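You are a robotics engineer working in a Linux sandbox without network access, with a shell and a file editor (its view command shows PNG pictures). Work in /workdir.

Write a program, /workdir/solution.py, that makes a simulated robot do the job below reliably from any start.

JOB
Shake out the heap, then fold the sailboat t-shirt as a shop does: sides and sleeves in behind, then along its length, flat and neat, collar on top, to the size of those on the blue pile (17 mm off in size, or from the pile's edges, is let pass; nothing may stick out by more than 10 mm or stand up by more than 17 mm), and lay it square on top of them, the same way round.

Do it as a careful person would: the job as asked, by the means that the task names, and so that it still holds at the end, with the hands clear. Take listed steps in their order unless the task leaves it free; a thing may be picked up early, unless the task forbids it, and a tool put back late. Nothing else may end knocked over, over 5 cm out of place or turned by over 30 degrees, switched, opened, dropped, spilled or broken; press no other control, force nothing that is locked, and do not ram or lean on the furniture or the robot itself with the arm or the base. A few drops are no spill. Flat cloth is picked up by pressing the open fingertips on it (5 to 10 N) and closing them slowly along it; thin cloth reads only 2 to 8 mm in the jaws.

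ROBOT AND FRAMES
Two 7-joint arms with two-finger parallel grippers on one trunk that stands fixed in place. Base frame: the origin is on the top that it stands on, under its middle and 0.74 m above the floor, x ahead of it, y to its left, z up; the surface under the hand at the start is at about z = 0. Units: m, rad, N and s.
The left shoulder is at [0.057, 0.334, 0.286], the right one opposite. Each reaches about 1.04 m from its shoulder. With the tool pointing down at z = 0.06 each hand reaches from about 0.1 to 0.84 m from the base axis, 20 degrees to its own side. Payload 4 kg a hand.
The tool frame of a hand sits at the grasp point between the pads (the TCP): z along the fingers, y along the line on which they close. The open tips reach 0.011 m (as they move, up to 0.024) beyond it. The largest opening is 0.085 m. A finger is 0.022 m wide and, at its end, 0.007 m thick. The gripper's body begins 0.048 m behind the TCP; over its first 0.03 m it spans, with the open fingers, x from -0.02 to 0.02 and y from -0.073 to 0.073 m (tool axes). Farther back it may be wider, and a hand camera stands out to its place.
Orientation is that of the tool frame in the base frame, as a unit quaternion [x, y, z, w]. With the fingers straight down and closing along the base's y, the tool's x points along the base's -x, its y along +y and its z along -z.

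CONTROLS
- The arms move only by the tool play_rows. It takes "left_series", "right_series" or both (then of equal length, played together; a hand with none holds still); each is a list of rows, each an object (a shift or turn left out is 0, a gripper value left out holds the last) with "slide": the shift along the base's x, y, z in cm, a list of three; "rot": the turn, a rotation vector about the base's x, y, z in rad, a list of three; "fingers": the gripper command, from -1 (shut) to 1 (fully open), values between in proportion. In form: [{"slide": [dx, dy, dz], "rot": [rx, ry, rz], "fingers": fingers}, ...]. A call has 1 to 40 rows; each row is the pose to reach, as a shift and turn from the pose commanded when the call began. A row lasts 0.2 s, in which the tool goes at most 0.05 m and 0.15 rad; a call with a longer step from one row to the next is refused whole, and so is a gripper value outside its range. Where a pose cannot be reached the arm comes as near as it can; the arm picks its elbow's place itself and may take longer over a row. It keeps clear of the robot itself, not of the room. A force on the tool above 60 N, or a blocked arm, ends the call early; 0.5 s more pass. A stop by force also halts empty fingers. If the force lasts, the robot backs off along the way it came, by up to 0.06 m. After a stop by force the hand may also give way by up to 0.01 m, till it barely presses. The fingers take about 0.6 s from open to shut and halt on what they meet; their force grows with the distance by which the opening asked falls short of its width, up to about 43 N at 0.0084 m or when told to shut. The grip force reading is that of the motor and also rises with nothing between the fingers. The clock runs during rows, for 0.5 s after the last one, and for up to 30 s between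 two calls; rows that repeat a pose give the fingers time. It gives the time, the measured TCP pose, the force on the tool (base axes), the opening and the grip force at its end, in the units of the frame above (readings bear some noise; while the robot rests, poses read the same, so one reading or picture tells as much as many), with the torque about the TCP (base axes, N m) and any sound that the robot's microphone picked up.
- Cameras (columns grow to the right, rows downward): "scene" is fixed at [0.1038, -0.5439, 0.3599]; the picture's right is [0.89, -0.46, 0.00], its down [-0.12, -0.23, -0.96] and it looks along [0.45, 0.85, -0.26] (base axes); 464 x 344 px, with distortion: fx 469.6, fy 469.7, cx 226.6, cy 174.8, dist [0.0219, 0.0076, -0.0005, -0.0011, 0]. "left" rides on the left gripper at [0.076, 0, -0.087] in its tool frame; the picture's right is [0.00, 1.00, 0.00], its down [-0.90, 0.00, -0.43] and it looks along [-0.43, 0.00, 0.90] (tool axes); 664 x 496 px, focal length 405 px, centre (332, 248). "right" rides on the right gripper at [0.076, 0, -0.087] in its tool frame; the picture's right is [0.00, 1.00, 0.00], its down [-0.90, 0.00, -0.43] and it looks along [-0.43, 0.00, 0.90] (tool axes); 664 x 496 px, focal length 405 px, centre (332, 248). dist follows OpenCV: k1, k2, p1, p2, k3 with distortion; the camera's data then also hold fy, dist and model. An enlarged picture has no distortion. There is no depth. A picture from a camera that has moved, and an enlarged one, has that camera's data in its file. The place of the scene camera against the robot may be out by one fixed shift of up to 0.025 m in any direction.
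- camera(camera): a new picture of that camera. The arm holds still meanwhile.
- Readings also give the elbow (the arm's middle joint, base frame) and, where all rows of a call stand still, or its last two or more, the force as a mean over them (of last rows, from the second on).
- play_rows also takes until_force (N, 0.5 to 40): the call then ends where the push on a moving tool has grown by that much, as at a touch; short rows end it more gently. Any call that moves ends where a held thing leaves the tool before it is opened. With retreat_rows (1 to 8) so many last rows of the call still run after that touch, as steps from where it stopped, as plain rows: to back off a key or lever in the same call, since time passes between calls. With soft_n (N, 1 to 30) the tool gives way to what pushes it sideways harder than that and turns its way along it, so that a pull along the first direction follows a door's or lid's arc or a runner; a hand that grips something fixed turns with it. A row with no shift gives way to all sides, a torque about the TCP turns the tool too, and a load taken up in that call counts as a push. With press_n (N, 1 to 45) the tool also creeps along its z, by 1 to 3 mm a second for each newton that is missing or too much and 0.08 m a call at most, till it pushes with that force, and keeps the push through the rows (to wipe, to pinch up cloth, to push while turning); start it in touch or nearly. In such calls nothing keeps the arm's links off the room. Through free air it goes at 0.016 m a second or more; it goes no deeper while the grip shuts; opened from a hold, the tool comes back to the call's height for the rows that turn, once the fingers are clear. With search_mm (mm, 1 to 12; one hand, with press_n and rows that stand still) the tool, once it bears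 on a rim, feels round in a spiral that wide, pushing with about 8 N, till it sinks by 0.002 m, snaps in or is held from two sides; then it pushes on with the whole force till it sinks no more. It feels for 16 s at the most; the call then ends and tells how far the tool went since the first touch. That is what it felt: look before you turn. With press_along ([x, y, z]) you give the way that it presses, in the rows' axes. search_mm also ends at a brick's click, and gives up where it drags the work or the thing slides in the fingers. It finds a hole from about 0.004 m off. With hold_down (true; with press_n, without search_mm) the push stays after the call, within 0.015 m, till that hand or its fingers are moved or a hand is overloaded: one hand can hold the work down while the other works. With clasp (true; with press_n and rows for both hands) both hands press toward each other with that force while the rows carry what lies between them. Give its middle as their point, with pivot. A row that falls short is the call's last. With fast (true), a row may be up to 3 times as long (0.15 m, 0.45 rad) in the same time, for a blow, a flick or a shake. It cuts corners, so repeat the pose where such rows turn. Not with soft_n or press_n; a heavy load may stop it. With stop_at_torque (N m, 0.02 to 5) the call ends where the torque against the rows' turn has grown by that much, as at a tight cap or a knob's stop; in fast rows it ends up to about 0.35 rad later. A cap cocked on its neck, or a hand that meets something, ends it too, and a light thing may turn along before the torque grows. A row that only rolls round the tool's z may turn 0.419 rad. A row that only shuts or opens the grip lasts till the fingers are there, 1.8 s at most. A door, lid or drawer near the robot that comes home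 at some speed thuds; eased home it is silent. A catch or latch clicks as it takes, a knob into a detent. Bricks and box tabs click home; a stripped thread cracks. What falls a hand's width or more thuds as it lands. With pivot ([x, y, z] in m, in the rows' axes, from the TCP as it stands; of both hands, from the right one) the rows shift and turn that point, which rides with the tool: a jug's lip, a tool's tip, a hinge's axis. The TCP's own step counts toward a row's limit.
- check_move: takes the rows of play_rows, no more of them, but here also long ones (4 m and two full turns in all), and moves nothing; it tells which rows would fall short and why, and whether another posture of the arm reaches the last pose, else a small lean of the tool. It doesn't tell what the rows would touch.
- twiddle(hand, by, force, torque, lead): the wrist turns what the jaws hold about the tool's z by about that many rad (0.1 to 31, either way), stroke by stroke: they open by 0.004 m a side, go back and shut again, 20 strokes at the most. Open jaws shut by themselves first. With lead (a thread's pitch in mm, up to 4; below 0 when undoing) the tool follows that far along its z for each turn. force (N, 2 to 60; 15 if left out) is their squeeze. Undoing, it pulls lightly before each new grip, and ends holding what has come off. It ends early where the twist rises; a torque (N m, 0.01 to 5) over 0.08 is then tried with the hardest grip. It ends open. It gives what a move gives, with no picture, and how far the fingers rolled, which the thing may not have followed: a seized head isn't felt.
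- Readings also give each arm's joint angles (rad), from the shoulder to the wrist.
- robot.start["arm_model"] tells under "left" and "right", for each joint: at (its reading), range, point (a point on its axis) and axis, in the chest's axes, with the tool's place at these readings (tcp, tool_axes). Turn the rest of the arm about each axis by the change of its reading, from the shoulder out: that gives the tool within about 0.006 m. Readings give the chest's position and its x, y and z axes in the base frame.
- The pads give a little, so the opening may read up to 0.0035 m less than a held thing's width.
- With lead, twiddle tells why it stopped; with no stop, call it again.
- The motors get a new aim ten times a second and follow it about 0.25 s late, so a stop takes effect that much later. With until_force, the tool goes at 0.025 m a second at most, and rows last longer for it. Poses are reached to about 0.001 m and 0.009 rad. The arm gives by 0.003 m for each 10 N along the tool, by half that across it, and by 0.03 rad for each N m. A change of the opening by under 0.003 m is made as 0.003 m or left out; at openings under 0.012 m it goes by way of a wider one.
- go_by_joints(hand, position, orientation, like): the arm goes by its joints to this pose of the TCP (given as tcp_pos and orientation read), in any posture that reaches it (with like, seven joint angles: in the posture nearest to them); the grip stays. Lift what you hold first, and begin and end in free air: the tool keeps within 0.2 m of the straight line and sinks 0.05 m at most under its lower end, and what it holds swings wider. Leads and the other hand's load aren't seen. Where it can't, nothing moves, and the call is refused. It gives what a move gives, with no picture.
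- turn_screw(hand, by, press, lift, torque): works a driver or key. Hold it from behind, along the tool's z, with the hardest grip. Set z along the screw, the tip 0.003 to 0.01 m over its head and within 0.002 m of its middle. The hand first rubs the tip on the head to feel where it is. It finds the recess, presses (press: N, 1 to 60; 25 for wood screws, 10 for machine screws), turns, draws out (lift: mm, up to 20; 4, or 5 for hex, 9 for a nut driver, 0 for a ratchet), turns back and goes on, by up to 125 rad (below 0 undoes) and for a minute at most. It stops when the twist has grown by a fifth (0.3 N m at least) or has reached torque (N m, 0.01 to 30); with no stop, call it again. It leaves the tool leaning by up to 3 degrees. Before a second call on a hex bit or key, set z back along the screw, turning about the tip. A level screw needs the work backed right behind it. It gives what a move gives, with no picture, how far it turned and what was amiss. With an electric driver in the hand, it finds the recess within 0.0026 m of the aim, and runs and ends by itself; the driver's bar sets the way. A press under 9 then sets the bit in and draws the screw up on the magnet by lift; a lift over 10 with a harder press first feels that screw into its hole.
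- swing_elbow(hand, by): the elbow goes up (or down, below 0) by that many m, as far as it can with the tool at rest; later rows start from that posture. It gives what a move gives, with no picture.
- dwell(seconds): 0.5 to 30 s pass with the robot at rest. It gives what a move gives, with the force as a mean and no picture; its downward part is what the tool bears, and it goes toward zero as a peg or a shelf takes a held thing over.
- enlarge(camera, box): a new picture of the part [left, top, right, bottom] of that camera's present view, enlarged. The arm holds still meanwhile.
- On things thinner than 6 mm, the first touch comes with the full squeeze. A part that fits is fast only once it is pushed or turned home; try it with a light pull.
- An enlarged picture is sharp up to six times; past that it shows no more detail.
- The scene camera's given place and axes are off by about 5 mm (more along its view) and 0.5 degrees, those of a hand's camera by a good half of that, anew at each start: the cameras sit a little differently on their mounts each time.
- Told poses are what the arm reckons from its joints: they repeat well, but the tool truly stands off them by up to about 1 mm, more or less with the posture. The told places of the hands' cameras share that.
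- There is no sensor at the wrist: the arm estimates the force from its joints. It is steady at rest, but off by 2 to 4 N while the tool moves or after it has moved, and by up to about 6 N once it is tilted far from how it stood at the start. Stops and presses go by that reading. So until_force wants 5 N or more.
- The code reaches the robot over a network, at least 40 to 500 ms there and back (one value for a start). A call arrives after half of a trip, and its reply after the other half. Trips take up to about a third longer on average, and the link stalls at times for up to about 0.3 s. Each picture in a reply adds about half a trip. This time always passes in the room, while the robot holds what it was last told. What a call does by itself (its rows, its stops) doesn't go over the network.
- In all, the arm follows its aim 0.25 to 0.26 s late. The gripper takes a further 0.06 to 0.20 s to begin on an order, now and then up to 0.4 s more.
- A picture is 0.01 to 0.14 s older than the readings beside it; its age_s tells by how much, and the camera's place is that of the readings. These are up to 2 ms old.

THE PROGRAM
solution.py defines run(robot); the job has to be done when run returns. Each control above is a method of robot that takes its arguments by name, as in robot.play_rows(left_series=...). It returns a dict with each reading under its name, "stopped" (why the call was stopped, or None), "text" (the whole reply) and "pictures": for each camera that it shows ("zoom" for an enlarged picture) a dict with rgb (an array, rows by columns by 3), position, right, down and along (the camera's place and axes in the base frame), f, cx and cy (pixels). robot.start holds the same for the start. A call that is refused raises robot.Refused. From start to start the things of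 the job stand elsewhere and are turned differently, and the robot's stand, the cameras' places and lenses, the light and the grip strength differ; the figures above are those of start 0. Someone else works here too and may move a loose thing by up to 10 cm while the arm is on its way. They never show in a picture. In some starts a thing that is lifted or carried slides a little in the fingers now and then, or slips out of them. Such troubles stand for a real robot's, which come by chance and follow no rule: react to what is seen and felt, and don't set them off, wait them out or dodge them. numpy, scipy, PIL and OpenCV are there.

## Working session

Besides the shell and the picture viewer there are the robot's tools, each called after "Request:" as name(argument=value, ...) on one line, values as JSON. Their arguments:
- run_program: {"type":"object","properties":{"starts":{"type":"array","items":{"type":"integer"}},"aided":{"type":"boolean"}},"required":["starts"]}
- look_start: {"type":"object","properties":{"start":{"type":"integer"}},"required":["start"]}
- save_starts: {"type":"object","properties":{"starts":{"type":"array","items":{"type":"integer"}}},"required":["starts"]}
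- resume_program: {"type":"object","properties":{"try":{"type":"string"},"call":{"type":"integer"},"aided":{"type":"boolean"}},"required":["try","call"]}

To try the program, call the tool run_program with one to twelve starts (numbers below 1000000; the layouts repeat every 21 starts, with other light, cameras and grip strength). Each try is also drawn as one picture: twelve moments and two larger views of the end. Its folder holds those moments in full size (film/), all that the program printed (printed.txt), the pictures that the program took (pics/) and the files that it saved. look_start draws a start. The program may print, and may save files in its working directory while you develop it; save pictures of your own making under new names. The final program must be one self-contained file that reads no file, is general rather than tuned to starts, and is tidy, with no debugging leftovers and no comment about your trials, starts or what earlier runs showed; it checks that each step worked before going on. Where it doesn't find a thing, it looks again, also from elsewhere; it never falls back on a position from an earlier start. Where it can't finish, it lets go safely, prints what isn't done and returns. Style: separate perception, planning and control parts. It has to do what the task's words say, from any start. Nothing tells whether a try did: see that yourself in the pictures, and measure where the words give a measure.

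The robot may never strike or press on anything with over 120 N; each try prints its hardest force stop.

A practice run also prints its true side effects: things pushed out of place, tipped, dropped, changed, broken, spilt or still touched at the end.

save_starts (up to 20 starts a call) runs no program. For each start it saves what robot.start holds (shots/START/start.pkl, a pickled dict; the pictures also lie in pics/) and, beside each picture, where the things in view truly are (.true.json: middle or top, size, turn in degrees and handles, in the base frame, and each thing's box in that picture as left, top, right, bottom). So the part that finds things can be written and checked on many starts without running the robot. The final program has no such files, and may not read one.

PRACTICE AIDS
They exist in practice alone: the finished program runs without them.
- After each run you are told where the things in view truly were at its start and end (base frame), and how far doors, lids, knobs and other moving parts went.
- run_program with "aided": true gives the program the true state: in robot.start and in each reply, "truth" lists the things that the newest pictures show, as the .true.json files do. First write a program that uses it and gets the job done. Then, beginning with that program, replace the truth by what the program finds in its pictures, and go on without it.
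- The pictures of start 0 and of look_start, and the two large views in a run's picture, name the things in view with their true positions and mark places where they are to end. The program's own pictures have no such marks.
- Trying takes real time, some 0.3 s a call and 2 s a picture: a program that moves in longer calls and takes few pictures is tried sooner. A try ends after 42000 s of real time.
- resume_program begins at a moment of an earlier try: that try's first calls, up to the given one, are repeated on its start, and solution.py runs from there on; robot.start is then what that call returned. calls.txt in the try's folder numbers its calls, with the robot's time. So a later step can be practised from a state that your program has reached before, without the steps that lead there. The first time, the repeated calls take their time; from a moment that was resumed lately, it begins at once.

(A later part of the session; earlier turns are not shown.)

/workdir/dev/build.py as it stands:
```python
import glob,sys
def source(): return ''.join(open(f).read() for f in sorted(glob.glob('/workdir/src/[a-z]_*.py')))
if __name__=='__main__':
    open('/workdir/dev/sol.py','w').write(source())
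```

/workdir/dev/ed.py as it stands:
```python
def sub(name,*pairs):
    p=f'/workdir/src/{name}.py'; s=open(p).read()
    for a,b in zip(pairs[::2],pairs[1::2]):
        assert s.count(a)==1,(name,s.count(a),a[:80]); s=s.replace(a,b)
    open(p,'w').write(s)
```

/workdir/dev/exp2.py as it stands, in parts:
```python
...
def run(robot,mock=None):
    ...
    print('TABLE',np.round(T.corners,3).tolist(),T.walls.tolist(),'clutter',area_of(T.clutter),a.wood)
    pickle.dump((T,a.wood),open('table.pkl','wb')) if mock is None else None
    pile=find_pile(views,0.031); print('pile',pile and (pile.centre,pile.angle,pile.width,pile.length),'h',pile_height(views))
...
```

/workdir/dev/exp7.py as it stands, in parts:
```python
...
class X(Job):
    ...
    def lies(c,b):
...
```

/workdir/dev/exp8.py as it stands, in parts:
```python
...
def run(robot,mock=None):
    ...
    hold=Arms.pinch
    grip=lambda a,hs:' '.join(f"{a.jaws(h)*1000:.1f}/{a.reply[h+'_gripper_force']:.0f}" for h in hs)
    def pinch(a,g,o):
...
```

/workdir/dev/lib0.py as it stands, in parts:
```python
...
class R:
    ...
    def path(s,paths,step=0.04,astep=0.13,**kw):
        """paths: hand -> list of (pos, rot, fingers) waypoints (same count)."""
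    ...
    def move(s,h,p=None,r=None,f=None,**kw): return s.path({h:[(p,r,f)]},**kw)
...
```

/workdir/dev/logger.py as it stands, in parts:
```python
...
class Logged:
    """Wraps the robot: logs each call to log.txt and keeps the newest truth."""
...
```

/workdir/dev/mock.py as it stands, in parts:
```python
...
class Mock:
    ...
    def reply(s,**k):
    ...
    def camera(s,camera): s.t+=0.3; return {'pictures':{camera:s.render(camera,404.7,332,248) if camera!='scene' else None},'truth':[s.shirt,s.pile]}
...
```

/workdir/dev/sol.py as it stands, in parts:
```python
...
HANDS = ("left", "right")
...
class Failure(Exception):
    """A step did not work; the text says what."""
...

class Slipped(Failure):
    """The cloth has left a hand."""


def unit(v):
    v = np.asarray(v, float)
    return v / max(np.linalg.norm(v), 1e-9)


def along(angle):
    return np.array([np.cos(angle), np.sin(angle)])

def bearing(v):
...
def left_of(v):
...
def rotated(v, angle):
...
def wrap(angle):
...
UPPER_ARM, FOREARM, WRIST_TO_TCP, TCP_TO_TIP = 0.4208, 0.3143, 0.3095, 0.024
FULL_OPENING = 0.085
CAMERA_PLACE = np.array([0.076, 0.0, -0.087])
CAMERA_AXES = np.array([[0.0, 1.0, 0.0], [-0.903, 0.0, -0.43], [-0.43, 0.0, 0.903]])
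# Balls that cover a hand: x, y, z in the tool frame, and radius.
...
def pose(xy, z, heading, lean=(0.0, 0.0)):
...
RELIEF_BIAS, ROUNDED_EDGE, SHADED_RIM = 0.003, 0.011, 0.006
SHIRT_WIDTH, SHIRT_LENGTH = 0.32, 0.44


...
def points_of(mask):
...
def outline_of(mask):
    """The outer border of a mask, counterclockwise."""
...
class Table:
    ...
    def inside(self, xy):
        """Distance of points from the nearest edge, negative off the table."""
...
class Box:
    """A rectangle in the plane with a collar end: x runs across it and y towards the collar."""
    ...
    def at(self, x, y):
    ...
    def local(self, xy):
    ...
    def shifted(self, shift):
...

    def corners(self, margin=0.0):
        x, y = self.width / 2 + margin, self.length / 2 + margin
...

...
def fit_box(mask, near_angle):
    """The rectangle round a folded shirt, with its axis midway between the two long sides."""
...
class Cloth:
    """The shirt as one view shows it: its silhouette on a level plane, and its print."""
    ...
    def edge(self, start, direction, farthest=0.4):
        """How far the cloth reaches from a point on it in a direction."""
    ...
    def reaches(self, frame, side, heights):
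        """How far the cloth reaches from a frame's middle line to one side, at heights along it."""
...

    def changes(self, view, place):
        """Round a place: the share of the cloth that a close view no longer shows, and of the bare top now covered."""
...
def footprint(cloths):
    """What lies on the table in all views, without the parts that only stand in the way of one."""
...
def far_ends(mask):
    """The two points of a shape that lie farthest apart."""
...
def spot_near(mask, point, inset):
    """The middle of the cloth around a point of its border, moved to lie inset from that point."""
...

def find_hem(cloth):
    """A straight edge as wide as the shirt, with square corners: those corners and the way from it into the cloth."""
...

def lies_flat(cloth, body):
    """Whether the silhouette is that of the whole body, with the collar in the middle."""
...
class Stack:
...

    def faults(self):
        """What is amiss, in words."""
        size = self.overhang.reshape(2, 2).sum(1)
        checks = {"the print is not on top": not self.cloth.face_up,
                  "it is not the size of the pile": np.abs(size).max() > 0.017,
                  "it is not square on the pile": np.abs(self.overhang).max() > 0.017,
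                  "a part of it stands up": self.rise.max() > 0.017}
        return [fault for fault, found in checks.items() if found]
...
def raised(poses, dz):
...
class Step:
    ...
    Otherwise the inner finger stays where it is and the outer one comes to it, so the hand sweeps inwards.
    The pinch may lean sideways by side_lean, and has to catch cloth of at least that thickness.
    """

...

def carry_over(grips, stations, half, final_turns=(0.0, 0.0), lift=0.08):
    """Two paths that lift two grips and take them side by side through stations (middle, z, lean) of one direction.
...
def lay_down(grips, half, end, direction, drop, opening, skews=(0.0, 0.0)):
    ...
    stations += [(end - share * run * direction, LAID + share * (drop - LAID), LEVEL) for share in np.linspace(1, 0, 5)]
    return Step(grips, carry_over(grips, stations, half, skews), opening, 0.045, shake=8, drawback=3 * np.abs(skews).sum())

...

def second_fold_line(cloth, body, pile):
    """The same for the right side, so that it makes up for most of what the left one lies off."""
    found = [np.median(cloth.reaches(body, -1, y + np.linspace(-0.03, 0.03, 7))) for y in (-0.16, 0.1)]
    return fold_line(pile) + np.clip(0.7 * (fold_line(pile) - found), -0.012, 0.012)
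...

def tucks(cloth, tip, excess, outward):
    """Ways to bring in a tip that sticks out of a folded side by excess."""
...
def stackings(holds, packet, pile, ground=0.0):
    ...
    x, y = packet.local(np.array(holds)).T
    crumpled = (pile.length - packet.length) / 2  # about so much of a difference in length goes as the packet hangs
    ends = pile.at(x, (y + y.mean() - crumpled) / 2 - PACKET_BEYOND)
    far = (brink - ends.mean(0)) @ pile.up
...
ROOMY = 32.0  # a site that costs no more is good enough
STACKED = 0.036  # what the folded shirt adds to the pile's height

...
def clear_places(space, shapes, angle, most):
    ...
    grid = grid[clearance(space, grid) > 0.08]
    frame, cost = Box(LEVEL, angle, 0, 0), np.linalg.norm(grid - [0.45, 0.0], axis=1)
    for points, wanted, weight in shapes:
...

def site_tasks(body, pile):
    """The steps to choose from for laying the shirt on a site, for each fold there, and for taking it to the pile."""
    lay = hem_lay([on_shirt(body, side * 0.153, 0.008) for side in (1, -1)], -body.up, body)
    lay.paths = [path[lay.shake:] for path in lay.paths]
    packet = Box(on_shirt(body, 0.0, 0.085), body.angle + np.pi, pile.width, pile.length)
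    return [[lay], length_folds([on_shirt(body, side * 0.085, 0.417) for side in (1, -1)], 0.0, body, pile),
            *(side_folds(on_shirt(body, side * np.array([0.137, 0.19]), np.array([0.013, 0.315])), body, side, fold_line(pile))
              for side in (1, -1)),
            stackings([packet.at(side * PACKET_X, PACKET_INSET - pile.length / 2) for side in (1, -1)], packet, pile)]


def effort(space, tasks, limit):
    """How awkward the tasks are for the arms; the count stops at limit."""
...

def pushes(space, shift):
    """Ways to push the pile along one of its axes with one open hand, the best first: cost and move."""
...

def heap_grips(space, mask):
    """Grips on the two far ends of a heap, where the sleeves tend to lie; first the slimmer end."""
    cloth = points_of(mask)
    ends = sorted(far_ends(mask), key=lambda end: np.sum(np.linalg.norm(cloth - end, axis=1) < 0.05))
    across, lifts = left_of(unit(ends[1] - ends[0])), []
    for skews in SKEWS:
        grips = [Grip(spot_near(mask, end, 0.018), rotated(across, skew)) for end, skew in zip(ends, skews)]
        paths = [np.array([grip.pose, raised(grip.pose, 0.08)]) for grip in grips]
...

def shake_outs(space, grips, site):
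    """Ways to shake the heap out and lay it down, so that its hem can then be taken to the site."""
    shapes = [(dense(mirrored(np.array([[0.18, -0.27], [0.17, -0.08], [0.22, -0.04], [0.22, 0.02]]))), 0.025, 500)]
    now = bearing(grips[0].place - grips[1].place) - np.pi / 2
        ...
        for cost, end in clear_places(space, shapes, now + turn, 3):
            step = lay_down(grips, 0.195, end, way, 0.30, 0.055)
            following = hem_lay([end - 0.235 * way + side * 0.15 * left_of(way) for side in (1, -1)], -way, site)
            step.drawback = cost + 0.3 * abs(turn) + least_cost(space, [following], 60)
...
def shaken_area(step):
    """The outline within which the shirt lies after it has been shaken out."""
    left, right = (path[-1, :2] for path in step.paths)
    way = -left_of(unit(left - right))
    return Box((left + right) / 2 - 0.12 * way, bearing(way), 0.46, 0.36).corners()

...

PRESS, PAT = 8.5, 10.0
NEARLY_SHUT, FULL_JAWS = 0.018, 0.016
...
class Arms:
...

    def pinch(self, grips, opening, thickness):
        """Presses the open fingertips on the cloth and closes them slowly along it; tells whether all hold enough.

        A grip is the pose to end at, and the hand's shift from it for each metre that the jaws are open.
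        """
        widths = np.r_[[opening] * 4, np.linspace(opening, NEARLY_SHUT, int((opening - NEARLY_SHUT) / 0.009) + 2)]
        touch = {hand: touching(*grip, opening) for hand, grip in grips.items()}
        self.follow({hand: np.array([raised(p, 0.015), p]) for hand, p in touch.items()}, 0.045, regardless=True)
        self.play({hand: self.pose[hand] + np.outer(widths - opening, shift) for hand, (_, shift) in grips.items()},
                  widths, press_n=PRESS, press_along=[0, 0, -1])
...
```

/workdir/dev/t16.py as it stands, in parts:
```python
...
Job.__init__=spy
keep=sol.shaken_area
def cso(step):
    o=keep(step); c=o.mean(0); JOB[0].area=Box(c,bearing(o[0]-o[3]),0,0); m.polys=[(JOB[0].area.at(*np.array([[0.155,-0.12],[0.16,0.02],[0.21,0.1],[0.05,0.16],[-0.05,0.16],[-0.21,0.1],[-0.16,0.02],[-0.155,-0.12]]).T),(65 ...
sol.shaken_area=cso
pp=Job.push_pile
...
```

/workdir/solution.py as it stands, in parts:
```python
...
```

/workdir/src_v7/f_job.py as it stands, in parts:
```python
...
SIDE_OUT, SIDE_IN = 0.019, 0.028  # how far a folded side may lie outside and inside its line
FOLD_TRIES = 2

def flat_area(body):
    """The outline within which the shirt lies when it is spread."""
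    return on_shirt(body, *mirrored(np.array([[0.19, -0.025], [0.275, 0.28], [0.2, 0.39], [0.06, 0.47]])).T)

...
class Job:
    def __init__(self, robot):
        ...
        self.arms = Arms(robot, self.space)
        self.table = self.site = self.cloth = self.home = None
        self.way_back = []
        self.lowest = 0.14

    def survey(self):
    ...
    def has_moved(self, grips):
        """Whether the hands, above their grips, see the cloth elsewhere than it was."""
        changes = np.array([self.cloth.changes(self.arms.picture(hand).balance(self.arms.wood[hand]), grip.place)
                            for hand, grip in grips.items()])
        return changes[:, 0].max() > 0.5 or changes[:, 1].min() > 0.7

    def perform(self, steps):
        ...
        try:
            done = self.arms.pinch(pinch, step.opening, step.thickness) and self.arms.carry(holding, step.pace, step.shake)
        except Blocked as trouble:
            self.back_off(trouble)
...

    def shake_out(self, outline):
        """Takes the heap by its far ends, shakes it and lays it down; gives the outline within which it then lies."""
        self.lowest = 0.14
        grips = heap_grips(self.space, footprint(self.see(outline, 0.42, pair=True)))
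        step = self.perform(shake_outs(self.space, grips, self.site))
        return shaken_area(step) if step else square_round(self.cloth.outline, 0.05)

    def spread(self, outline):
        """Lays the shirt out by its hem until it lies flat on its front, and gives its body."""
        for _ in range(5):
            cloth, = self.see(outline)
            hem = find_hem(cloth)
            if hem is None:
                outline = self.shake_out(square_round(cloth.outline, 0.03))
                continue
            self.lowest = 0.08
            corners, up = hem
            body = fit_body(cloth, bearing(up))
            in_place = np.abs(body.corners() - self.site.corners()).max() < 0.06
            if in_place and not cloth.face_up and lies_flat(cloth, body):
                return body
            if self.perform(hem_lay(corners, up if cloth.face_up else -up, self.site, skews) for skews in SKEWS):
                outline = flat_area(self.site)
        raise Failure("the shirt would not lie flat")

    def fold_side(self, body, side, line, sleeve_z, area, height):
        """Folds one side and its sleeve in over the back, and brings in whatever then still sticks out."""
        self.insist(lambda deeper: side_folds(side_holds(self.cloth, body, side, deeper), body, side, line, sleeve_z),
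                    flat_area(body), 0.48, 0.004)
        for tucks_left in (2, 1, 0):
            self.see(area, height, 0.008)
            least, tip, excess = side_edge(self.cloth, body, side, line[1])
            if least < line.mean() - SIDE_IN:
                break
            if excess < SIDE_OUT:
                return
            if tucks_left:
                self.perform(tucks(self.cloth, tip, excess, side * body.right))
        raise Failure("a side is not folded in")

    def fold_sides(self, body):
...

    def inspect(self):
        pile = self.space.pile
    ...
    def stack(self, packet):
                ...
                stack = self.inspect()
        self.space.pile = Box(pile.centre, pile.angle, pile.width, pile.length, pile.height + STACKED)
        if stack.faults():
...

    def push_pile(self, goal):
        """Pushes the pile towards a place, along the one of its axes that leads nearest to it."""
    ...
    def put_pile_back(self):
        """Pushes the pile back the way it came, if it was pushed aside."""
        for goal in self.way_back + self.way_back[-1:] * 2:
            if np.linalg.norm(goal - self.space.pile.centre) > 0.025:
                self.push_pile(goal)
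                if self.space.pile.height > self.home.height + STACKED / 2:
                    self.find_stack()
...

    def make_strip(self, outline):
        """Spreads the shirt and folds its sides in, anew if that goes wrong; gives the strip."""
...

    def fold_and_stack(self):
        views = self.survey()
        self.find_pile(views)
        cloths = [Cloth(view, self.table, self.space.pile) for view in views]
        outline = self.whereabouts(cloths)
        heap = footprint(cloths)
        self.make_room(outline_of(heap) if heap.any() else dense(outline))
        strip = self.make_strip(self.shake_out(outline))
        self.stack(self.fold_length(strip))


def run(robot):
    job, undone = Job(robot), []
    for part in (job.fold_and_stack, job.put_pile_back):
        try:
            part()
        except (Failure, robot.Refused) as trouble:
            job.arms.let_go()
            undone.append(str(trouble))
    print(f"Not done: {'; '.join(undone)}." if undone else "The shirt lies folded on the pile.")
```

```bash
cd /workdir/dev; cat > /tmp/e2.py <<'EOF'
from ed import sub
sub('a_base','''class Slipped(Failure):
    """The cloth has left a hand."""
''','''class Slipped(Failure):
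    """The cloth has left a hand."""


class Misfolded(Failure):
    """The shirt has to be opened again; lie is a Box round it that points away from the end to take it by."""

    def __init__(self, text, lie):
        super().__init__(text)
        self.lie = lie
''')
sub('b_perception','''    def corners(self, margin=0.0):''','''    def turned(self, quarters):
        """The same rectangle with another side for its collar end."""
        sides = (self.length, self.width) if quarters % 2 else (self.width, self.length)
        return Box(self.centre, self.angle + quarters * np.pi / 2, *sides, self.height)

    def corners(self, margin=0.0):''',
'''    def changes(self, view, place):''','''    def lies_like(self, other):
        return (self.mask & other.mask).sum() > 0.85 * (self.mask | other.mask).sum()

    def changes(self, view, place):''',
'''def find_hem(cloth):''','''def rear_corners(cloth, way):
    """The corners of the cloth's rear edge, seen along a way; of a strip that runs that way, those of a long side."""
    across = left_of(way)
    if np.ptp(cloth.outline @ across) < 0.75 * SHIRT_WIDTH < 0.7 * np.ptp(cloth.outline @ way):
        way, across = across * np.sign(across @ (cloth.centre - HANDY_PLACE)), way
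    return [corner_of(cloth, side * across - way, 0.0) for side in (1, -1)]


def find_hem(cloth):''',
'''SHIRT_WIDTH, SHIRT_LENGTH = 0.32, 0.44
''','''SHIRT_WIDTH, SHIRT_LENGTH = 0.32, 0.44
''',
'''def lies_flat(cloth, body):''','''def moved_body(body, before, after):
    """Where the body is once the shirt has been drawn along, from the cloth as it was seen before and after."""
    old, new = (fit_body(cloth, body.angle) for cloth in (before, after))
    return Box(new.at(*old.local(body.centre)), body.angle + new.angle - old.angle, body.width, body.length)


def lies_flat(cloth, body):''',
'''    def faults(self):
        """What is amiss, in words."""
        size = self.overhang.reshape(2, 2).sum(1)
        checks = {"the print is not on top": not self.cloth.face_up,
                  "it is not the size of the pile": np.abs(size).max() > 0.017,
                  "it is not square on the pile": np.abs(self.overhang).max() > 0.017,
                  "a part of it stands up": self.rise.max() > 0.017}''','''    def faults(self, limit):
        """What is amiss by more than a limit, in words."""
        size = self.overhang.reshape(2, 2).sum(1)
        checks = {"the print is not on top": not self.cloth.face_up,
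                  "it is not the size of the pile": np.abs(size).max() > limit,
                  "it is not square on the pile": np.abs(self.overhang).max() > limit,
                  "a part of it stands up": self.rise.max() > limit}''')
sub('a_base','''FULL_OPENING = 0.085
''','''FULL_OPENING = 0.085
HANDY_PLACE = np.array([0.45, 0.0])  # where both hands work most freely
''')
sub('d_plan','''np.linalg.norm(grid - [0.45, 0.0], axis=1)''','''np.linalg.norm(grid - HANDY_PLACE, axis=1)''',
'''    The pinch may lean sideways by side_lean, and has to catch cloth of at least that thickness.
''','''    The pinch may lean sideways by side_lean, and has to catch cloth of at least that thickness;
    with none, the fingertips only press on the cloth and draw it along.
''',
'''    return Step(grips, carry_over(grips, stations, half, skews), opening, 0.045, shake=8, drawback=3 * np.abs(skews).sum())''',
'''    paths = carry_over(grips, stations, half, skews, grips[0].pose[2] + 0.076)
    return Step(grips, paths, opening, 0.045, shake=8, drawback=3 * np.abs(skews).sum())''',
'''def carry_over(grips, stations, half, final_turns=(0.0, 0.0), lift=0.08):''','''def carry_over(grips, stations, half, final_turns, lift):''',
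'''def second_fold_line(cloth, body, pile):
    """The same for the right side, so that it makes up for most of what the left one lies off."""
    found = [np.median(cloth.reaches(body, -1, y''','''def second_fold_line(cloth, body, folded, pile):
    """The same for the second side, so that it makes up for most of what the folded one lies off."""
    found = [np.median(cloth.reaches(body, folded, y''',
'''def tucks(cloth, tip, excess, outward):''','''def slides(body, side, distance):
    """Ways to draw the shirt over the table towards its folded side, with the fingertips pressed on that side."""
    for skews in itertools.product((0.0, 0.8, -0.8, 1.57), repeat=2):
        grips = [Grip(on_shirt(body, side * 0.05, y), rotated(side * body.right, skew)) for y, skew in zip((0.05, 0.34), skews)]
        shift = np.r_[side * distance * body.right, 0, 0, 0, 0]
        yield Step(grips, [np.array([grip.pose, grip.pose + shift]) for grip in grips], 0.024, 0.01,
                   drawback=0.3 * np.abs(skews).sum(), thickness=None)


def tucks(cloth, tip, excess, outward):''',
'''    crumpled = (pile.length - packet.length) / 2  # about so much of a difference in length goes as the packet hangs
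''','''    crumpled = min(pile.length - packet.length, 0.02) / 2  # about so much of a difference in length goes as the packet hangs
''',
'''def site_tasks(body, pile):
    """The steps to choose from for laying the shirt on a site, for each fold there, and for taking it to the pile."""
    lay = hem_lay([on_shirt(body, side * 0.153, 0.008) for side in (1, -1)], -body.up, body)
    lay.paths = [path[lay.shake:] for path in lay.paths]
    packet = Box(on_shirt(body, 0.0, 0.085), body.angle + np.pi, pile.width, pile.length)
    return [[lay], length_folds([on_shirt(body, side * 0.085, 0.417) for side in (1, -1)], 0.0, body, pile),
            *(side_folds(on_shirt(body, side * np.array([0.137, 0.19]), np.array([0.013, 0.315])), body, side, fold_line(pile))
              for side in (1, -1)),
            stackings([packet.at(side * PACKET_X, PACKET_INSET - pile.length / 2) for side in (1, -1)], packet, pile)]


def effort(space, tasks, limit):''','''def side_task(body, side, pile):
    """The steps to choose from for folding in a side of a shirt that is yet to be seen."""
    return side_folds(on_shirt(body, side * np.array([0.137, 0.19]), np.array([0.013, 0.315])), body, side, fold_line(pile))


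def last_tasks(body, pile):
    """The same for folding it along its length, and for taking it to the pile."""
    packet = Box(on_shirt(body, 0.0, 0.085), body.angle + np.pi, pile.width, pile.length)
    return [length_folds([on_shirt(body, side * 0.085, 0.417) for side in (1, -1)], 0.0, body, pile),
            stackings([packet.at(side * PACKET_X, PACKET_INSET - pile.length / 2) for side in (1, -1)], packet, pile)]


def site_tasks(body, pile):
    """The same for all that is done on a site, from laying the shirt on it."""
    lay = hem_lay([on_shirt(body, side * 0.153, 0.008) for side in (1, -1)], -body.up, body)
    lay.paths = [path[lay.shake:] for path in lay.paths]
    length_fold, stacking = last_tasks(body, pile)
    return [[lay], length_fold, side_task(body, 1, pile), side_task(body, -1, pile), stacking]


def effort(space, tasks, limit=np.inf):''',
'''def pushes(space, shift):''','''def easier_side(space, body):
    return min((-1, 1), key=lambda side: effort(space, [side_task(body, side, space.pile)]))


def slide_distance(space, body, folded):
    """How far to draw the shirt towards its folded side, to give the hands room for the rest."""
    def cost(distance):
        there = body.shifted(folded * distance * body.right)
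        tasks = [side_task(there, -folded, space.pile), *last_tasks(there, space.pile)]
        cramped = max(0.0, 0.02 - clearance(space, on_shirt(there, folded * 0.095, np.linspace(0.05, 0.4, 8))).min())
        if distance:
            return SLIDE_DRAWBACK + 600 * cramped + effort(space, [slides(body, folded, distance), *tasks])
        return effort(space, tasks)

    return min((0.0, 0.04, 0.07, 0.1), key=cost)


def pushes(space, shift):''',
'''STACKED = 0.036''','''SLIDE_DRAWBACK = 4.0
STACKED = 0.036''',
'''def heap_grips(space, mask):
    """Grips on the two far ends of a heap, where the sleeves tend to lie; first the slimmer end."""
    cloth = points_of(mask)
    ends = sorted(far_ends(mask), key=lambda end: np.sum(np.linalg.norm(cloth - end, axis=1) < 0.05))
    across, lifts = left_of(unit(ends[1] - ends[0])), []
    for skews in SKEWS:
        grips = [Grip(spot_near(mask, end, 0.018), rotated(across, skew)) for end, skew in zip(ends, skews)]''',
'''def end_grips(space, mask, ends, ground=0.0):
    """Grips just inside two ends or corners of the cloth; first the slimmer one."""
    cloth = points_of(mask)
    ends = sorted(ends, key=lambda end: np.sum(np.linalg.norm(cloth - end, axis=1) < 0.05))
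    across, lifts = left_of(unit(ends[1] - ends[0])), []
    for skews in SKEWS:
        grips = [Grip(spot_near(mask, end, 0.018), rotated(across, skew), ground=ground) for end, skew in zip(ends, skews)]''',
'''def shake_outs(space, grips, site):
    """Ways to shake the heap out and lay it down, so that its hem can then be taken to the site."""
    shapes = [(dense(mirrored(np.array([[0.18, -0.27], [0.17, -0.08], [0.22, -0.04], [0.22, 0.02]]))), 0.025, 500)]''',
'''def shake_outs(space, grips, site, half, drop):
    """Ways to shake the shirt out and lay it down, so that its trailing edge can then be taken to the site."""
    shapes = [(dense(mirrored(np.array([[0.18, 0.03 - drop], [0.17, -0.08], [0.22, -0.04], [0.22, 0.02]]))), 0.025, 500)]''',
'''            step = lay_down(grips, 0.195, end, way, 0.30, 0.055)
            following = hem_lay([end - 0.235 * way + side''','''            step = lay_down(grips, half, end, way, drop, 0.055)
            following = hem_lay([end - (drop - 0.065) * way + side''',
'''    """The outline within which the shirt lies after it has been shaken out."""''','''    """The Box within which the shirt lies after it has been shaken out, pointing the way that it was drawn."""''',
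'''bearing(way), 0.46, 0.36).corners()''','''bearing(way), 0.46, 0.36)''')
sub('e_control','''    def pinch(self, grips, opening, thickness):
        """Presses the open fingertips on the cloth and closes them slowly along it; tells whether all hold enough.

        A grip is the pose to end at, and the hand's shift from it for each metre that the jaws are open.
        """
        widths = np.r_[[opening] * 4, np.linspace(opening, NEARLY_SHUT, int((opening - NEARLY_SHUT) / 0.009) + 2)]
        touch = {hand: touching(*grip, opening) for hand, grip in grips.items()}
        self.follow({hand: np.array([raised(p, 0.015), p]) for hand, p in touch.items()}, 0.045, regardless=True)
''','''    def touch(self, grips, opening):
        """Sets the open fingertips on the cloth.

        A grip is the pose in which to shut, and the hand's shift from it for each metre that the jaws are open.
        """
        poses = {hand: touching(*grip, opening) for hand, grip in grips.items()}
        self.follow({hand: np.array([raised(p, 0.015), p]) for hand, p in poses.items()}, 0.045, regardless=True)

    def draw(self, move, pace):
        """Presses the fingertips on the cloth and draws it over the table, as far as the move goes."""
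        ends = {hand: np.r_[path[-1, :2], self.pose[hand][2], path[-1, 3:]] for hand, path in move.items()}
        rows, _ = in_steps({hand: np.array([self.pose[hand]] * 5 + [end] * 2) for hand, end in ends.items()}, pace, 0.1)
        self.play(rows, press_n=DRAW, press_along=[0, 0, -1])
        self.follow({hand: raised(self.pose[hand][None], 0.04) for hand in move}, regardless=True)

    def pinch(self, grips, opening, thickness):
        """Presses the fingertips on the cloth and closes them slowly along it; tells whether all hold enough."""
        widths = np.r_[[opening] * 4, np.linspace(opening, NEARLY_SHUT, int((opening - NEARLY_SHUT) / 0.009) + 2)]
''','PRESS, PAT = 8.5, 10.0','PRESS, DRAW, PAT = 8.5, 7.0, 10.0')
sub('f_job','''        self.table = self.site = self.cloth = self.home = None''','''        self.table = self.site = self.cloth = self.doubted = self.home = None''',
'''        """Whether the hands, above their grips, see the cloth elsewhere than it was."""
        changes''','''        """Whether the hands, above their grips, see the cloth elsewhere than it was, and no new look has ruled that out."""
        if self.doubted and self.cloth.lies_like(self.doubted):
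            return False
        changes''',
'''        return changes[:, 0].max() > 0.5 or changes[:, 1].min() > 0.7
''','''        self.doubted = self.cloth if changes[:, 0].max() > 0.5 or changes[:, 1].min() > 0.7 else None
        return self.doubted is not None
''',
'''        try:
            done = self.arms.pinch(pinch''','''        try:
            self.arms.touch(pinch, step.opening)
            if step.thickness is None:
                self.arms.draw(holding, step.pace)
                return step
            done = self.arms.pinch(pinch''')
s=open('/workdir/src/f_job.py').read()
a=s.index('    def shake_out(self, outline):'); b=s.index('    def inspect(self):')
s=s[:a]+'''    def shake_out(self, outline):
        """Takes the heap by its far ends, where the sleeves tend to lie, and shakes it out; gives where it then lies."""
        self.lowest = 0.14
        for _ in range(4):
            heap = footprint(self.see(outline, 0.42, pair=True))
            step = self.perform(shake_outs(self.space, end_grips(self.space, heap, far_ends(heap)), self.site, 0.195, 0.30))
            if step:
                return shaken_area(step)
            outline = square_round(self.cloth.outline, 0.05)
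        raise Failure("the heap could not be picked up")

    def open_out(self, lie):
        """Takes the shirt by the corners at the rear of a Box, so that the folds ahead fall open; gives where it then lies."""
        self.lowest = 0.14
        grips = end_grips(self.space, self.cloth.mask, rear_corners(self.cloth, lie.up), lie.height)
        half = np.linalg.norm(grips[0].place - grips[1].place) / 2
        step = self.perform(shake_outs(self.space, grips, self.site, half, 0.36))
        return shaken_area(step) if step else lie

    def spread(self, lie):
        """Lays the shirt out by its hem until it lies flat on its front, and gives its body."""
        for _ in range(8):
            cloth, = self.see(lie.corners(), z=lie.height + 0.004)
            hem = find_hem(cloth)
            if hem is None:
                lie = self.open_out(lie)
                continue
            self.lowest = 0.08
            corners, up = hem
            body = fit_body(cloth, bearing(up))
            in_place = np.abs(body.corners() - self.site.corners()).max() < 0.06
            if in_place and not cloth.face_up and lies_flat(cloth, body):
                return body
            if self.perform(hem_lay(corners, up if cloth.face_up else -up, self.site, skews) for skews in SKEWS):
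                lie = flat_area(self.site).turned(2)
        raise Failure("the shirt would not lie flat")

    def fold_side(self, body, side, line, sleeve_z, area, height):
        """Folds one side and its sleeve in over the back, and brings in whatever then still sticks out."""
        self.insist(lambda deeper: side_folds(side_holds(self.cloth, body, side, deeper), body, side, line, sleeve_z),
                    flat_area(body).corners(), 0.48, 0.004)
        for tucks_left in (2, 1, 0):
            self.see(area.corners(), height, 0.008)
            least, tip, excess = side_edge(self.cloth, body, side, line[1])
            if least < line.mean() - SIDE_IN:
                break
            if excess < SIDE_OUT:
                return
            if tucks_left:
                self.perform(tucks(self.cloth, tip, excess, side * body.right))
        raise Misfolded("a side is not folded in", area.turned(-side))

    def slide(self, body, folded):
        """Where the second side is cramped, draws the shirt away from it; gives the body as it then lies."""
        distance, before = slide_distance(self.space, body, folded), self.cloth
        if not distance:
            return body
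        self.perform(slides(body, folded, distance))
        self.see(flat_area(body).corners(), 0.48, 0.008)
        return moved_body(body, before, self.cloth)

    def fold_sides(self, body):
        """Folds both sides in, and gives the strip that is left."""
        pile, side = self.space.pile, easier_side(self.space, body)
        self.fold_side(body, side, fold_line(pile), 0.016, flat_area(body), 0.48)
        body = self.slide(body, side)
        line = second_fold_line(self.cloth, body, side, pile)
        self.fold_side(body, -side, line, 0.022, Box(body.centre, body.angle, 0.26, 0.48), 0.4)
        return fit_box(self.cloth.mask, body.angle)

    def fold_length(self, strip):
        """Folds the collar end over the hem, and gives the packet."""
        self.insist(lambda deeper: length_folds(*shoulders(self.cloth, strip), strip, self.space.pile, deeper),
                    strip.corners(0.04), 0.4, 0.008)
        self.find_pile()
        area = Box(strip.at(0.0, -0.15), strip.angle, 0.27, 0.32)
        self.see(area.corners(), 0.34, 0.016)
        packet, pile = fit_box(self.cloth.mask, strip.angle + np.pi), self.space.pile
        droop = max(0.0, -self.table.inside(packet.at(0.0, pile.length - packet.length / 2)))
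        misfit = max(abs(packet.length - pile.length) - droop, abs(packet.width - pile.width))
        if not self.cloth.face_up or misfit > 0.03:
            raise Misfolded("the shirt is not folded to the size of the pile", area)
        return packet

'''+s[b:]
a=s.index('        self.space.pile = Box(pile.centre, pile.angle, pile.width, pile.length, pile.height + STACKED)'); b=s.index('    def push_pile(self, goal):')
s=s[:a]+'''        self.stacked = True
        text = "the shirt is on the pile, but " + " and ".join(stack.faults(TOLERANCE))
        if stack.faults(TOLERANCE + 0.002):
            raise Misfolded(text, Box(pile.centre, pile.angle + np.pi, 0.3, 0.34, pile.height + 0.005))
        if stack.faults(TOLERANCE):
            raise Failure(text)

'''+s[b:]
a=s.index('    def make_strip(self, outline):'); b=s.index('def run(robot):')
s=s[:a]+'''    def fold_and_stack(self):
        views = self.survey()
        self.find_pile(views)
        cloths = [Cloth(view, self.table, self.space.pile) for view in views]
        outline = self.whereabouts(cloths)
        heap = footprint(cloths)
        self.make_room(outline_of(heap) if heap.any() else dense(outline))
        lie = self.shake_out(outline)
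        for tries_left in range(FOLD_TRIES - 1, -1, -1):
            self.stacked = False
            try:
                return self.stack(self.fold_length(self.fold_sides(self.spread(lie))))
            except Misfolded as trouble:
                if not tries_left:
                    raise
                print(f"Starting again: {trouble}.")
                lie = trouble.lie


'''+s[b:]
open('/workdir/src/f_job.py','w').write(s)
sub('f_job','''    """The outline within which the shirt lies when it is spread."""
    return on_shirt(body, *mirrored(np.array([[0.19, -0.025], [0.275, 0.28], [0.2, 0.39], [0.06, 0.47]])).T)''',
'''    """The Box within which the shirt lies when it is spread."""
    return Box(body.centre, body.angle, 0.48, 0.49)''',
'FOLD_TRIES = 2','TOLERANCE = 0.017\nFOLD_TRIES = 2',
'''        self.way_back = []
''','''        self.way_back = []
        self.stacked = False
''',
'''        """Pushes the pile back the way it came, if it was pushed aside."""
''','''        """Pushes the pile back the way it came, if it was pushed aside."""
        if self.stacked:
            self.space.pile = copy.copy(self.space.pile)
            self.space.pile.height += STACKED
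''','''                if self.space.pile.height > self.home.height + STACKED / 2:''','''                if self.stacked:''')
EOF
./py /tmp/e2.py && python build.py && grep -n "flat_area\|square_round" ../src/f_job.py
```

```text
12:def flat_area(body):
17:def square_round(points, margin):
61:                outline = square_round(outline_of(top), 0.045 + 0.02 * attempt)
79:        return square_round(cloth.outline, 0.03 if cloth.whole else 0.07)
167:            outline = square_round(self.cloth.outline, 0.05)
193:                lie = flat_area(self.site).turned(2)
199:                    flat_area(body).corners(), 0.48, 0.004)
217:        self.see(flat_area(body).corners(), 0.48, 0.008)
223:        self.fold_side(body, side, fold_line(pile), 0.016, flat_area(body), 0.48)
```

```bash
cd /workdir/dev; cat > /tmp/e3.py <<'EOF'
from ed import sub
sub('a_base','''    """The shirt has to be opened again; lie is a Box round it that points away from the end to take it by."""
''','''    """The shirt has to be opened again, from the way it now lies."""
''')
sub('b_perception','''    def turned(self, quarters):
        """The same rectangle with another side for its collar end."""
        sides = (self.length, self.width) if quarters % 2 else (self.width, self.length)
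        return Box(self.centre, self.angle + quarters * np.pi / 2, *sides, self.height)

''','')
sub('d_plan','''def shaken_area(step):
    """The Box within which the shirt lies after it has been shaken out, pointing the way that it was drawn."""
''','''def shaken_lie(step):
    """How the shirt lies after it has been shaken out."""
''','''    return Box((left + right) / 2 - 0.12 * way, bearing(way), 0.46, 0.36)''','''    return Lie(Box((left + right) / 2 - 0.12 * way, bearing(way), 0.46, 0.36).corners(), way)''',
'''class Grip:''','''class Lie:
    """An outline round the shirt, the way that leads from the end to open it by, and the height of what it lies on."""

    def __init__(self, outline, way, ground=0.0):
        self.outline, self.way, self.ground = outline, way, ground


class Grip:''')
sub('f_job','''    """The Box within which the shirt lies when it is spread."""
    return Box(body.centre, body.angle, 0.48, 0.49)''','''    """The outline within which the shirt lies when it is spread."""
    return on_shirt(body, *mirrored(np.array([[0.19, -0.025], [0.275, 0.28], [0.2, 0.39], [0.06, 0.47]])).T)''',
'''                return shaken_area(step)
''','''                return shaken_lie(step)
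''',
'''        """Takes the shirt by the corners at the rear of a Box, so that the folds ahead fall open; gives where it then lies."""''',
'''        """Hangs the shirt from the corners of one end, so that the folds in the rest fall open; gives how it then lies."""''',
'gives where it then lies."""\n        self.lowest = 0.14\n        for','gives how it then lies."""\n        self.lowest = 0.14\n        for',
'rear_corners(self.cloth, lie.up), lie.height)','rear_corners(self.cloth, lie.way), lie.ground)',
'return shaken_area(step) if step else lie','return shaken_lie(step) if step else lie',
'self.see(lie.corners(), z=lie.height + 0.004)','self.see(lie.outline, z=lie.ground + (0.012 if lie.ground else 0.004))',
'lie = flat_area(self.site).turned(2)','lie = Lie(flat_area(self.site), -self.site.up)',
'''                    flat_area(body).corners(), 0.48, 0.004)''','''                    flat_area(body), 0.48, 0.004)''',
'self.see(area.corners(), height, 0.008)','self.see(area, height, 0.008)',
'area.turned(-side))','Lie(area, side * body.right))',
'self.see(flat_area(body).corners(), 0.48, 0.008)','self.see(flat_area(body), 0.48, 0.008)',
'Box(body.centre, body.angle, 0.26, 0.48), 0.4)','Box(body.centre, body.angle, 0.26, 0.48).corners(), 0.4)',
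'''0.27, 0.32)
        self.see(area.corners(), 0.34''','''0.27, 0.32).corners()
        self.see(area, 0.34''',
'size of the pile", area)','size of the pile", Lie(area, strip.up))',
'Box(pile.centre, pile.angle + np.pi, 0.3, 0.34, pile.height + 0.005))','Lie(pile.corners(0.05), -pile.up, pile.height + 0.005))')
EOF
./py /tmp/e3.py && python build.py
cat > exp12.py <<'EOF'
from xp import *
import sol
class X(Job):
    def see(s,*a,**k):
        o=Job.see(s,*a,**k); c=o[0]; print('SEEN',s.r.n,c.whole,round(c.area,4),c.face_up); return o
    def find_pile(s,*a):
        Job.find_pile(s,*a); p=s.space.pile
        print('PILE',s.r.n,p.centre,round(p.angle,3),*np.round([p.width,p.length,p.height],4))
        if not os.path.exists('table.pkl') and s.mock is None: pickle.dump((s.table,s.arms.wood),open('table.pkl','wb'))
    def approach(s,steps):
        o=Job.approach(s,steps); st,move,grips,_=o
        print('PLAN',s.r.n,round(st.drawback,1),{h:(p[0],p[-2],round(np.abs(p[:,4:]).max(),2)) for h,p in move.items()}); return o
    def has_moved(s,grips):
        o=Job.has_moved(s,grips)
        if o: print('MOVED')
        return o
    def perform(s,steps):
        o=Job.perform(s,steps); print('DID',bool(o),s.r.n,time.strftime('%X')); return o
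    def open_out(s,lie):
        print('OPEN',lie.way,lie.ground); return Job.open_out(s,lie)
    def spread(s,o):
        print('SITE',s.site.centre,s.site.angle); b=Job.spread(s,o); print('BODY',s.site.local(b.centre),wrap(b.angle-s.site.angle),b.width,b.length); s.body=b; return b
    def slide(s,b,side):
        o=Job.slide(s,b,side); print('SLID',side,b.local(o.centre),round(o.angle-b.angle,3),s.cloth.reaches(o,side,np.linspace(-0.19,0.15,7))); s.body=o; return o
    def fold_sides(s,b):
        o=Job.fold_sides(s,b); b=s.body; print('STRIP',b.local(o.centre),wrap(o.angle-b.angle),o.width,o.length,[s.cloth.reaches(b,q,np.linspace(-0.19,0.15,7)) for q in(1,-1)]); return o
    def fold_length(s,st):
        try: return Job.fold_length(s,st)
        finally:
            o=fit_box(s.cloth.mask,st.angle+np.pi); print('PACKET',st.local(o.centre),wrap(o.angle-st.angle-np.pi),o.width,o.length)
    def make_room(s,heap):
        t=time.time(); Job.make_room(s,heap); print('ROOM',len(s.way_back),s.home.local(s.space.pile.centre),'heap',len(heap),round(time.time()-t))
    def push_pile(s,goal):
        print('PUSH',s.r.n,s.home.local(s.space.pile.centre),s.home.local(goal)); Job.push_pile(s,goal)
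    def find_stack(s):
        Job.find_stack(s); print('FOUND',s.r.n,s.home.local(s.space.pile.centre),round(wrap(s.space.pile.angle-s.home.angle),3))
    def inspect(s):
        o=Job.inspect(s); print('STACK',s.r.n,o.overhang,round(o.top,3),round(o.rise.max(),3),o.faults(0.017)); s.r.camera(camera='scene'); return o
def spy(name,show):
    f=getattr(sol,name)
    def g(*a): o=f(*a); show(o,*a); return o
    setattr(sol,name,g)
def run(robot,mock=None):
    if mock is None: sys.stdout=open('log.txt','w',buffering=1)
    n=mock if mock is not None else int(os.getcwd().split('start')[-1])
    import variants; v=variants.V.get(n,{}); print('V',n,v,time.strftime('%X'))
    r=logger.Logged(robot); r._shirt={}
    for k,x in v.items():
        if k.isupper(): assert hasattr(sol,k); setattr(sol,k,x)
    X.r=r; X.v=v; X.mock=mock; sol.Job=X
    spy('lies_flat',lambda o,c,b:print('FLAT',o,round(b.width,3),round(b.length,3),np.array([c.edge(b.at(x,0.0),b.up)-b.length/2 for x in(-0.11,0.11)]),[c.reaches(b,q,(0.0,0.06,0.12)) for q in(1,-1)]))
    spy('tucks',lambda o,c,tip,e,out:print('TUCK',tip,e))
    spy('second_fold_line',lambda o,*a:print('LINE',o))
    spy('slide_distance',lambda o,*a:print('SLIDE',o))
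    spy('side_edge',lambda o,c,b,side,h:print('EDGE',side,round(o[0],3),round(o[2],3),c.reaches(b,side,np.linspace(-0.19,0.15,7))))
    hold=Arms.pinch
    grip=lambda a,hs:' '.join(f"{a.jaws(h)*1000:.1f}/{a.reply[h+'_gripper_force']:.0f}" for h in hs)
    def pinch(a,g,*o): ok=hold(a,g,*o); print('JAWS',grip(a,g)); return ok
    Arms.pinch=pinch
    rel=Arms.release
    def release(a,*x): print('HELD',grip(a,HANDS)); rel(a,*x)
    Arms.release=release
    variants.patch(sol,X,v)
    try: sol.run(r)
    except variants.Enough: print('ENOUGH')
    print('done',time.strftime('%X'))
EOF
cat > variants.py <<'EOF'
import numpy as np
class Enough(Exception): pass
V={400:dict(),            # L1
   404:dict(),            # L5
   405:dict(),            # L6
   419:dict(pinch=1),     # L20
   426:dict(pinch=1),     # L6
   418:dict(),409:dict(), # L19 L10
   402:dict(slide=0.07,DRAW=4.5,redo='strip'),   # L3
   406:dict(slide=0.07,pinch=1,redo='strip'),    # L7
   411:dict(redo='stack'),                       # L12
   416:dict(redo='packet',slide=0.05,DRAW=10.0), # L17
   410:dict(redo='half')}                        # L11
def patch(sol,X,v):
    if v.get('slide'): sol.slide_distance=lambda *a:v['slide']
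    if v.get('pinch'):
        def slides(body,side,distance):
            for skews in sol.itertools.product((0.0,0.6,-0.6),repeat=2):
                grips=[sol.Grip(sol.on_shirt(body,side*x,y),sol.rotated(side*body.right,skew)) for x,y,skew in zip((0.056,0.064),(0.03,0.36),skews)]
                shift=np.r_[side*distance*body.right,0.006,0,0,0]
                yield sol.Step(grips,[np.array([g.pose,g.pose+shift]) for g in grips],0.036,0.015,drawback=np.abs(skews).sum())
        sol.slides=slides
    redo=v.get('redo'); done=[]
    def once(name,lie):
        keep=getattr(X,name)
        def f(job,*a):
            o=keep(job,*a)
            if not done: done.append(1); raise sol.Misfolded('forced',lie(job,o,*a))
            return o
        setattr(X,name,f)
    if redo=='strip': once('fold_sides',lambda job,st,b:sol.Lie(st.corners(0.04),st.right))
    if redo=='half': once('fold_side',lambda job,o,b,side,*a:sol.Lie(sol.flat_area(b),side*b.right))
    if redo=='packet': once('fold_length',lambda job,p,st:sol.Lie(p.corners(0.04),st.up))
    if redo=='stack': once('stack',lambda job,o,p:sol.Lie(job.space.pile.corners(0.05),-job.space.pile.up,job.space.pile.height+0.005))
    if redo in('strip','packet','stack'):
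        keep=X.spread
        def spread(job,lie):
            o=keep(job,lie)
            if done: raise Enough
            return o
        X.spread=spread
EOF
sed -i 's/exp11/exp12/g' ../solution.py
sed -i 's/keep=sol.shaken_area/keep=sol.shaken_lie/; s/sol.shaken_area=cso/sol.shaken_lie=cso/; s/o=keep(step); c=o.mean(0); JOB\[0\].area=Box(c,bearing(o\[0\]-o\[3\]),0,0)/o=keep(step); JOB[0].area=Box(o.outline.mean(0),bearing(o.way),0,0)/' t16.py; grep -n "clipx(SH,-0.09,1)" t16.py | cut -c1-60; python - <<'EOF'
for s in (400,404,405,419,426,418,409,402,406,411,416,410): print(s%21,end=' ')
EOF
```

```text
26:            P=[SH,put(SH),put(clipx(SH,-0.09,1)),put(stri
1 5 6 20 6 19 10 3 7 12 17 11 
```

```bash
cd /workdir/dev; (timeout 560 ./py t16.py exp12 400 &  timeout 560 ./py t16.py exp12 411; wait); grep -h '^SLIDE\|^SLID\|^OPEN\|^Not\|^Start\|^EDGE\|^ENOUGH' /tmp/mock400.txt /tmp/mock411.txt | cut -c1-150
```

```text
400 t 243 worst -0.011 cpu 89.4 ROOM 0 [0. 0.] heap 278 30 SITE [ 0.32 -0.11] 1.7453292519943295 The shirt lies folded on the pile. db 42.8 0.0 5.0 0.0 13.8 0.0 0 mock 4
411 t 487 worst -0.06 cpu 383.6 ROOM 0 [0. 0.] heap 277 178 SITE [ 0.49 -0.12] 1.5707963267948966 Starting again: forced. SITE [ 0.49 -0.12] 1.5707963267948966 Not done: the shirt would not lie flat. db 3.1 0.0 0.0 0.0 0.0 0 3.2 0.0 3.9 3.9 0.0 3.9 3.9 0.0 mock 38
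EDGE -1 0.09 0.003 [0.09  0.09  0.09  0.091 0.091 0.091 0.091]
SLIDE 0.04
SLID -1 [0. 0.] 0.0 [0.09  0.09  0.09  0.091 0.091 0.091 0.091]
EDGE 1 0.091 0.007 [0.092 0.091 0.092 0.091 0.092 0.093 0.093]
EDGE -1 0.09 0.003 [0.092 0.092 0.092 0.092 0.092 0.092 0.092]
SLIDE 0.0
SLID -1 [0. 0.] 0.0 [0.092 0.092 0.092 0.092 0.092 0.092 0.092]
EDGE 1 0.092 0.006 [0.092 0.092 0.092 0.092 0.092 0.092 0.092]
Starting again: forced.
OPEN [-0.105  0.994] 0.047
OPEN [-0. -1.] 0.0
OPEN [-0. -1.] 0.0
OPEN [-0. -1.] 0.0
OPEN [-0. -1.] 0.0
Not done: the shirt would not lie flat.
```

```bash
cd /workdir/dev; cat > t41.py <<'EOF'
from t26 import *
for s in map(int,sys.argv[1:]):
    sp=space_of(s); route,b=pickle.load(open(f'/tmp/site{s}.pkl','rb')); sp=sp.but(pile=sp.pile.shifted(sum(route))); t=time.time()
    side=easier_side(sp,b); d=slide_distance(sp,b,side); out=[]
    for dist in (0,0.04,0.07,0.1):
        there=b.shifted(side*dist*b.right); tasks=[slides(b,side,dist),side_task(there,-side,sp.pile),*last_tasks(there,sp.pile)]
        out.append(' '.join('%.0f(d%.0f)'%(o[0],o[1].drawback) for o in (ranked(sp.but(margin=SITE_MARGIN),list(k))[0] for k in tasks)))
    print(s,side,d,' | '.join(out),round(time.time()-t),flush=True)
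EOF
(./py t41.py 1 5 6 16 0 3 & ./py t41.py 19 20 7 8 13 14; wait)
```

```text
1 -1 0.04 1(d0) 14(d4) 7(d0) 3(d0) | 1(d0) 2(d0) 8(d0) 4(d0) | 1(d0) 3(d0) 22(d5) 5(d0) | 1(d0) 3(d0) 49(d0) 4(d0) 14
5 -1 0.04 0(d0) 29(d14) 4(d0) 9(d2) | 0(d0) 8(d4) 5(d0) 9(d2) | 1(d0) 5(d2) 5(d0) 13(d2) | 1(d0) 4(d2) 7(d0) 36(d2) 31
19 1 0.0 0(d0) 9(d2) 4(d0) 25(d6) | 0(d0) 6(d2) 4(d0) 28(d12) | 0(d0) 3(d2) 3(d0) 27(d12) | 0(d0) 1(d0) 4(d0) 28(d12) 50
6 -1 0.04 1(d0) 30(d16) 4(d0) 19(d6) | 1(d0) 8(d2) 13(d0) 20(d9) | 1(d0) 3(d0) 33(d2) 20(d9) | 2(d0) 6(d0) 65(d2) 20(d9) 69
20 -1 0.07 0(d0) 18(d14) 15(d0) 23(d2) | 0(d0) 7(d4) 9(d0) 23(d2) | 0(d0) 5(d2) 9(d0) 24(d2) | 0(d0) 2(d0) 58(d0) 28(d2) 85
7 1 0.0 0(d0) 1(d0) 16(d0) 7(d2) | 0(d0) 1(d0) 25(d5) 7(d2) | 0(d0) 1(d0) 17(d0) 7(d2) | 0(d0) 1(d0) 20(d0) 7(d2) 31
16 -1 0.0 1(d0) 9(d2) 18(d6) 11(d6) | 1(d0) 7(d2) 75(d6) 11(d6) | 2(d0) 7(d2) 138(d0) 11(d2) | 2(d0) 6(d0) 97(d0) 9(d2) 66
8 1 0.0 0(d0) 2(d2) 7(d0) 8(d2) | 0(d0) 1(d0) 10(d0) 8(d2) | 0(d0) 0(d0) 30(d0) 8(d2) | 0(d0) 1(d0) 25(d5) 8(d2) 22
0 1 0.0 0(d0) 2(d2) 4(d0) 3(d0) | 0(d0) 0(d0) 9(d2) 3(d0) | 0(d0) 1(d0) 5(d0) 3(d0) | 0(d0) 1(d0) 9(d0) 7(d0) 11
3 -1 0.1 0(d0) 3(d2) 9(d0) 3(d0) | 0(d0) 1(d0) 10(d0) 3(d0) | 0(d0) 1(d0) 7(d0) 3(d0) | 0(d0) 1(d0) 5(d0) 3(d0) 6
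13 1 0.0 0(d0) 6(d5) 9(d0) 3(d0) | 0(d0) 1(d0) 15(d0) 3(d0) | 0(d0) 1(d0) 9(d0) 4(d0) | 0(d0) 1(d0) 13(d5) 8(d0) 15
14 1 0.07 0(d0) 6(d5) 3(d0) 6(d2) | 0(d0) 6(d5) 2(d0) 9(d4) | 0(d0) 3(d2) 2(d0) 6(d2) | 0(d0) 1(d0) 6(d0) 7(d2) 19
```

```bash
cd /workdir/dev; sed -i 's/^SLIDE_DRAWBACK = 4.0/SLIDE_DRAWBACK = 7.0/' ../src/d_plan.py; python build.py; cat ../solution.py
```

```text
import sys,traceback; sys.path[:0]=['/workdir/dev']
import exp12
def run(robot):
    try: exp12.run(robot)
    except Exception: print(traceback.format_exc(),flush=True)
```

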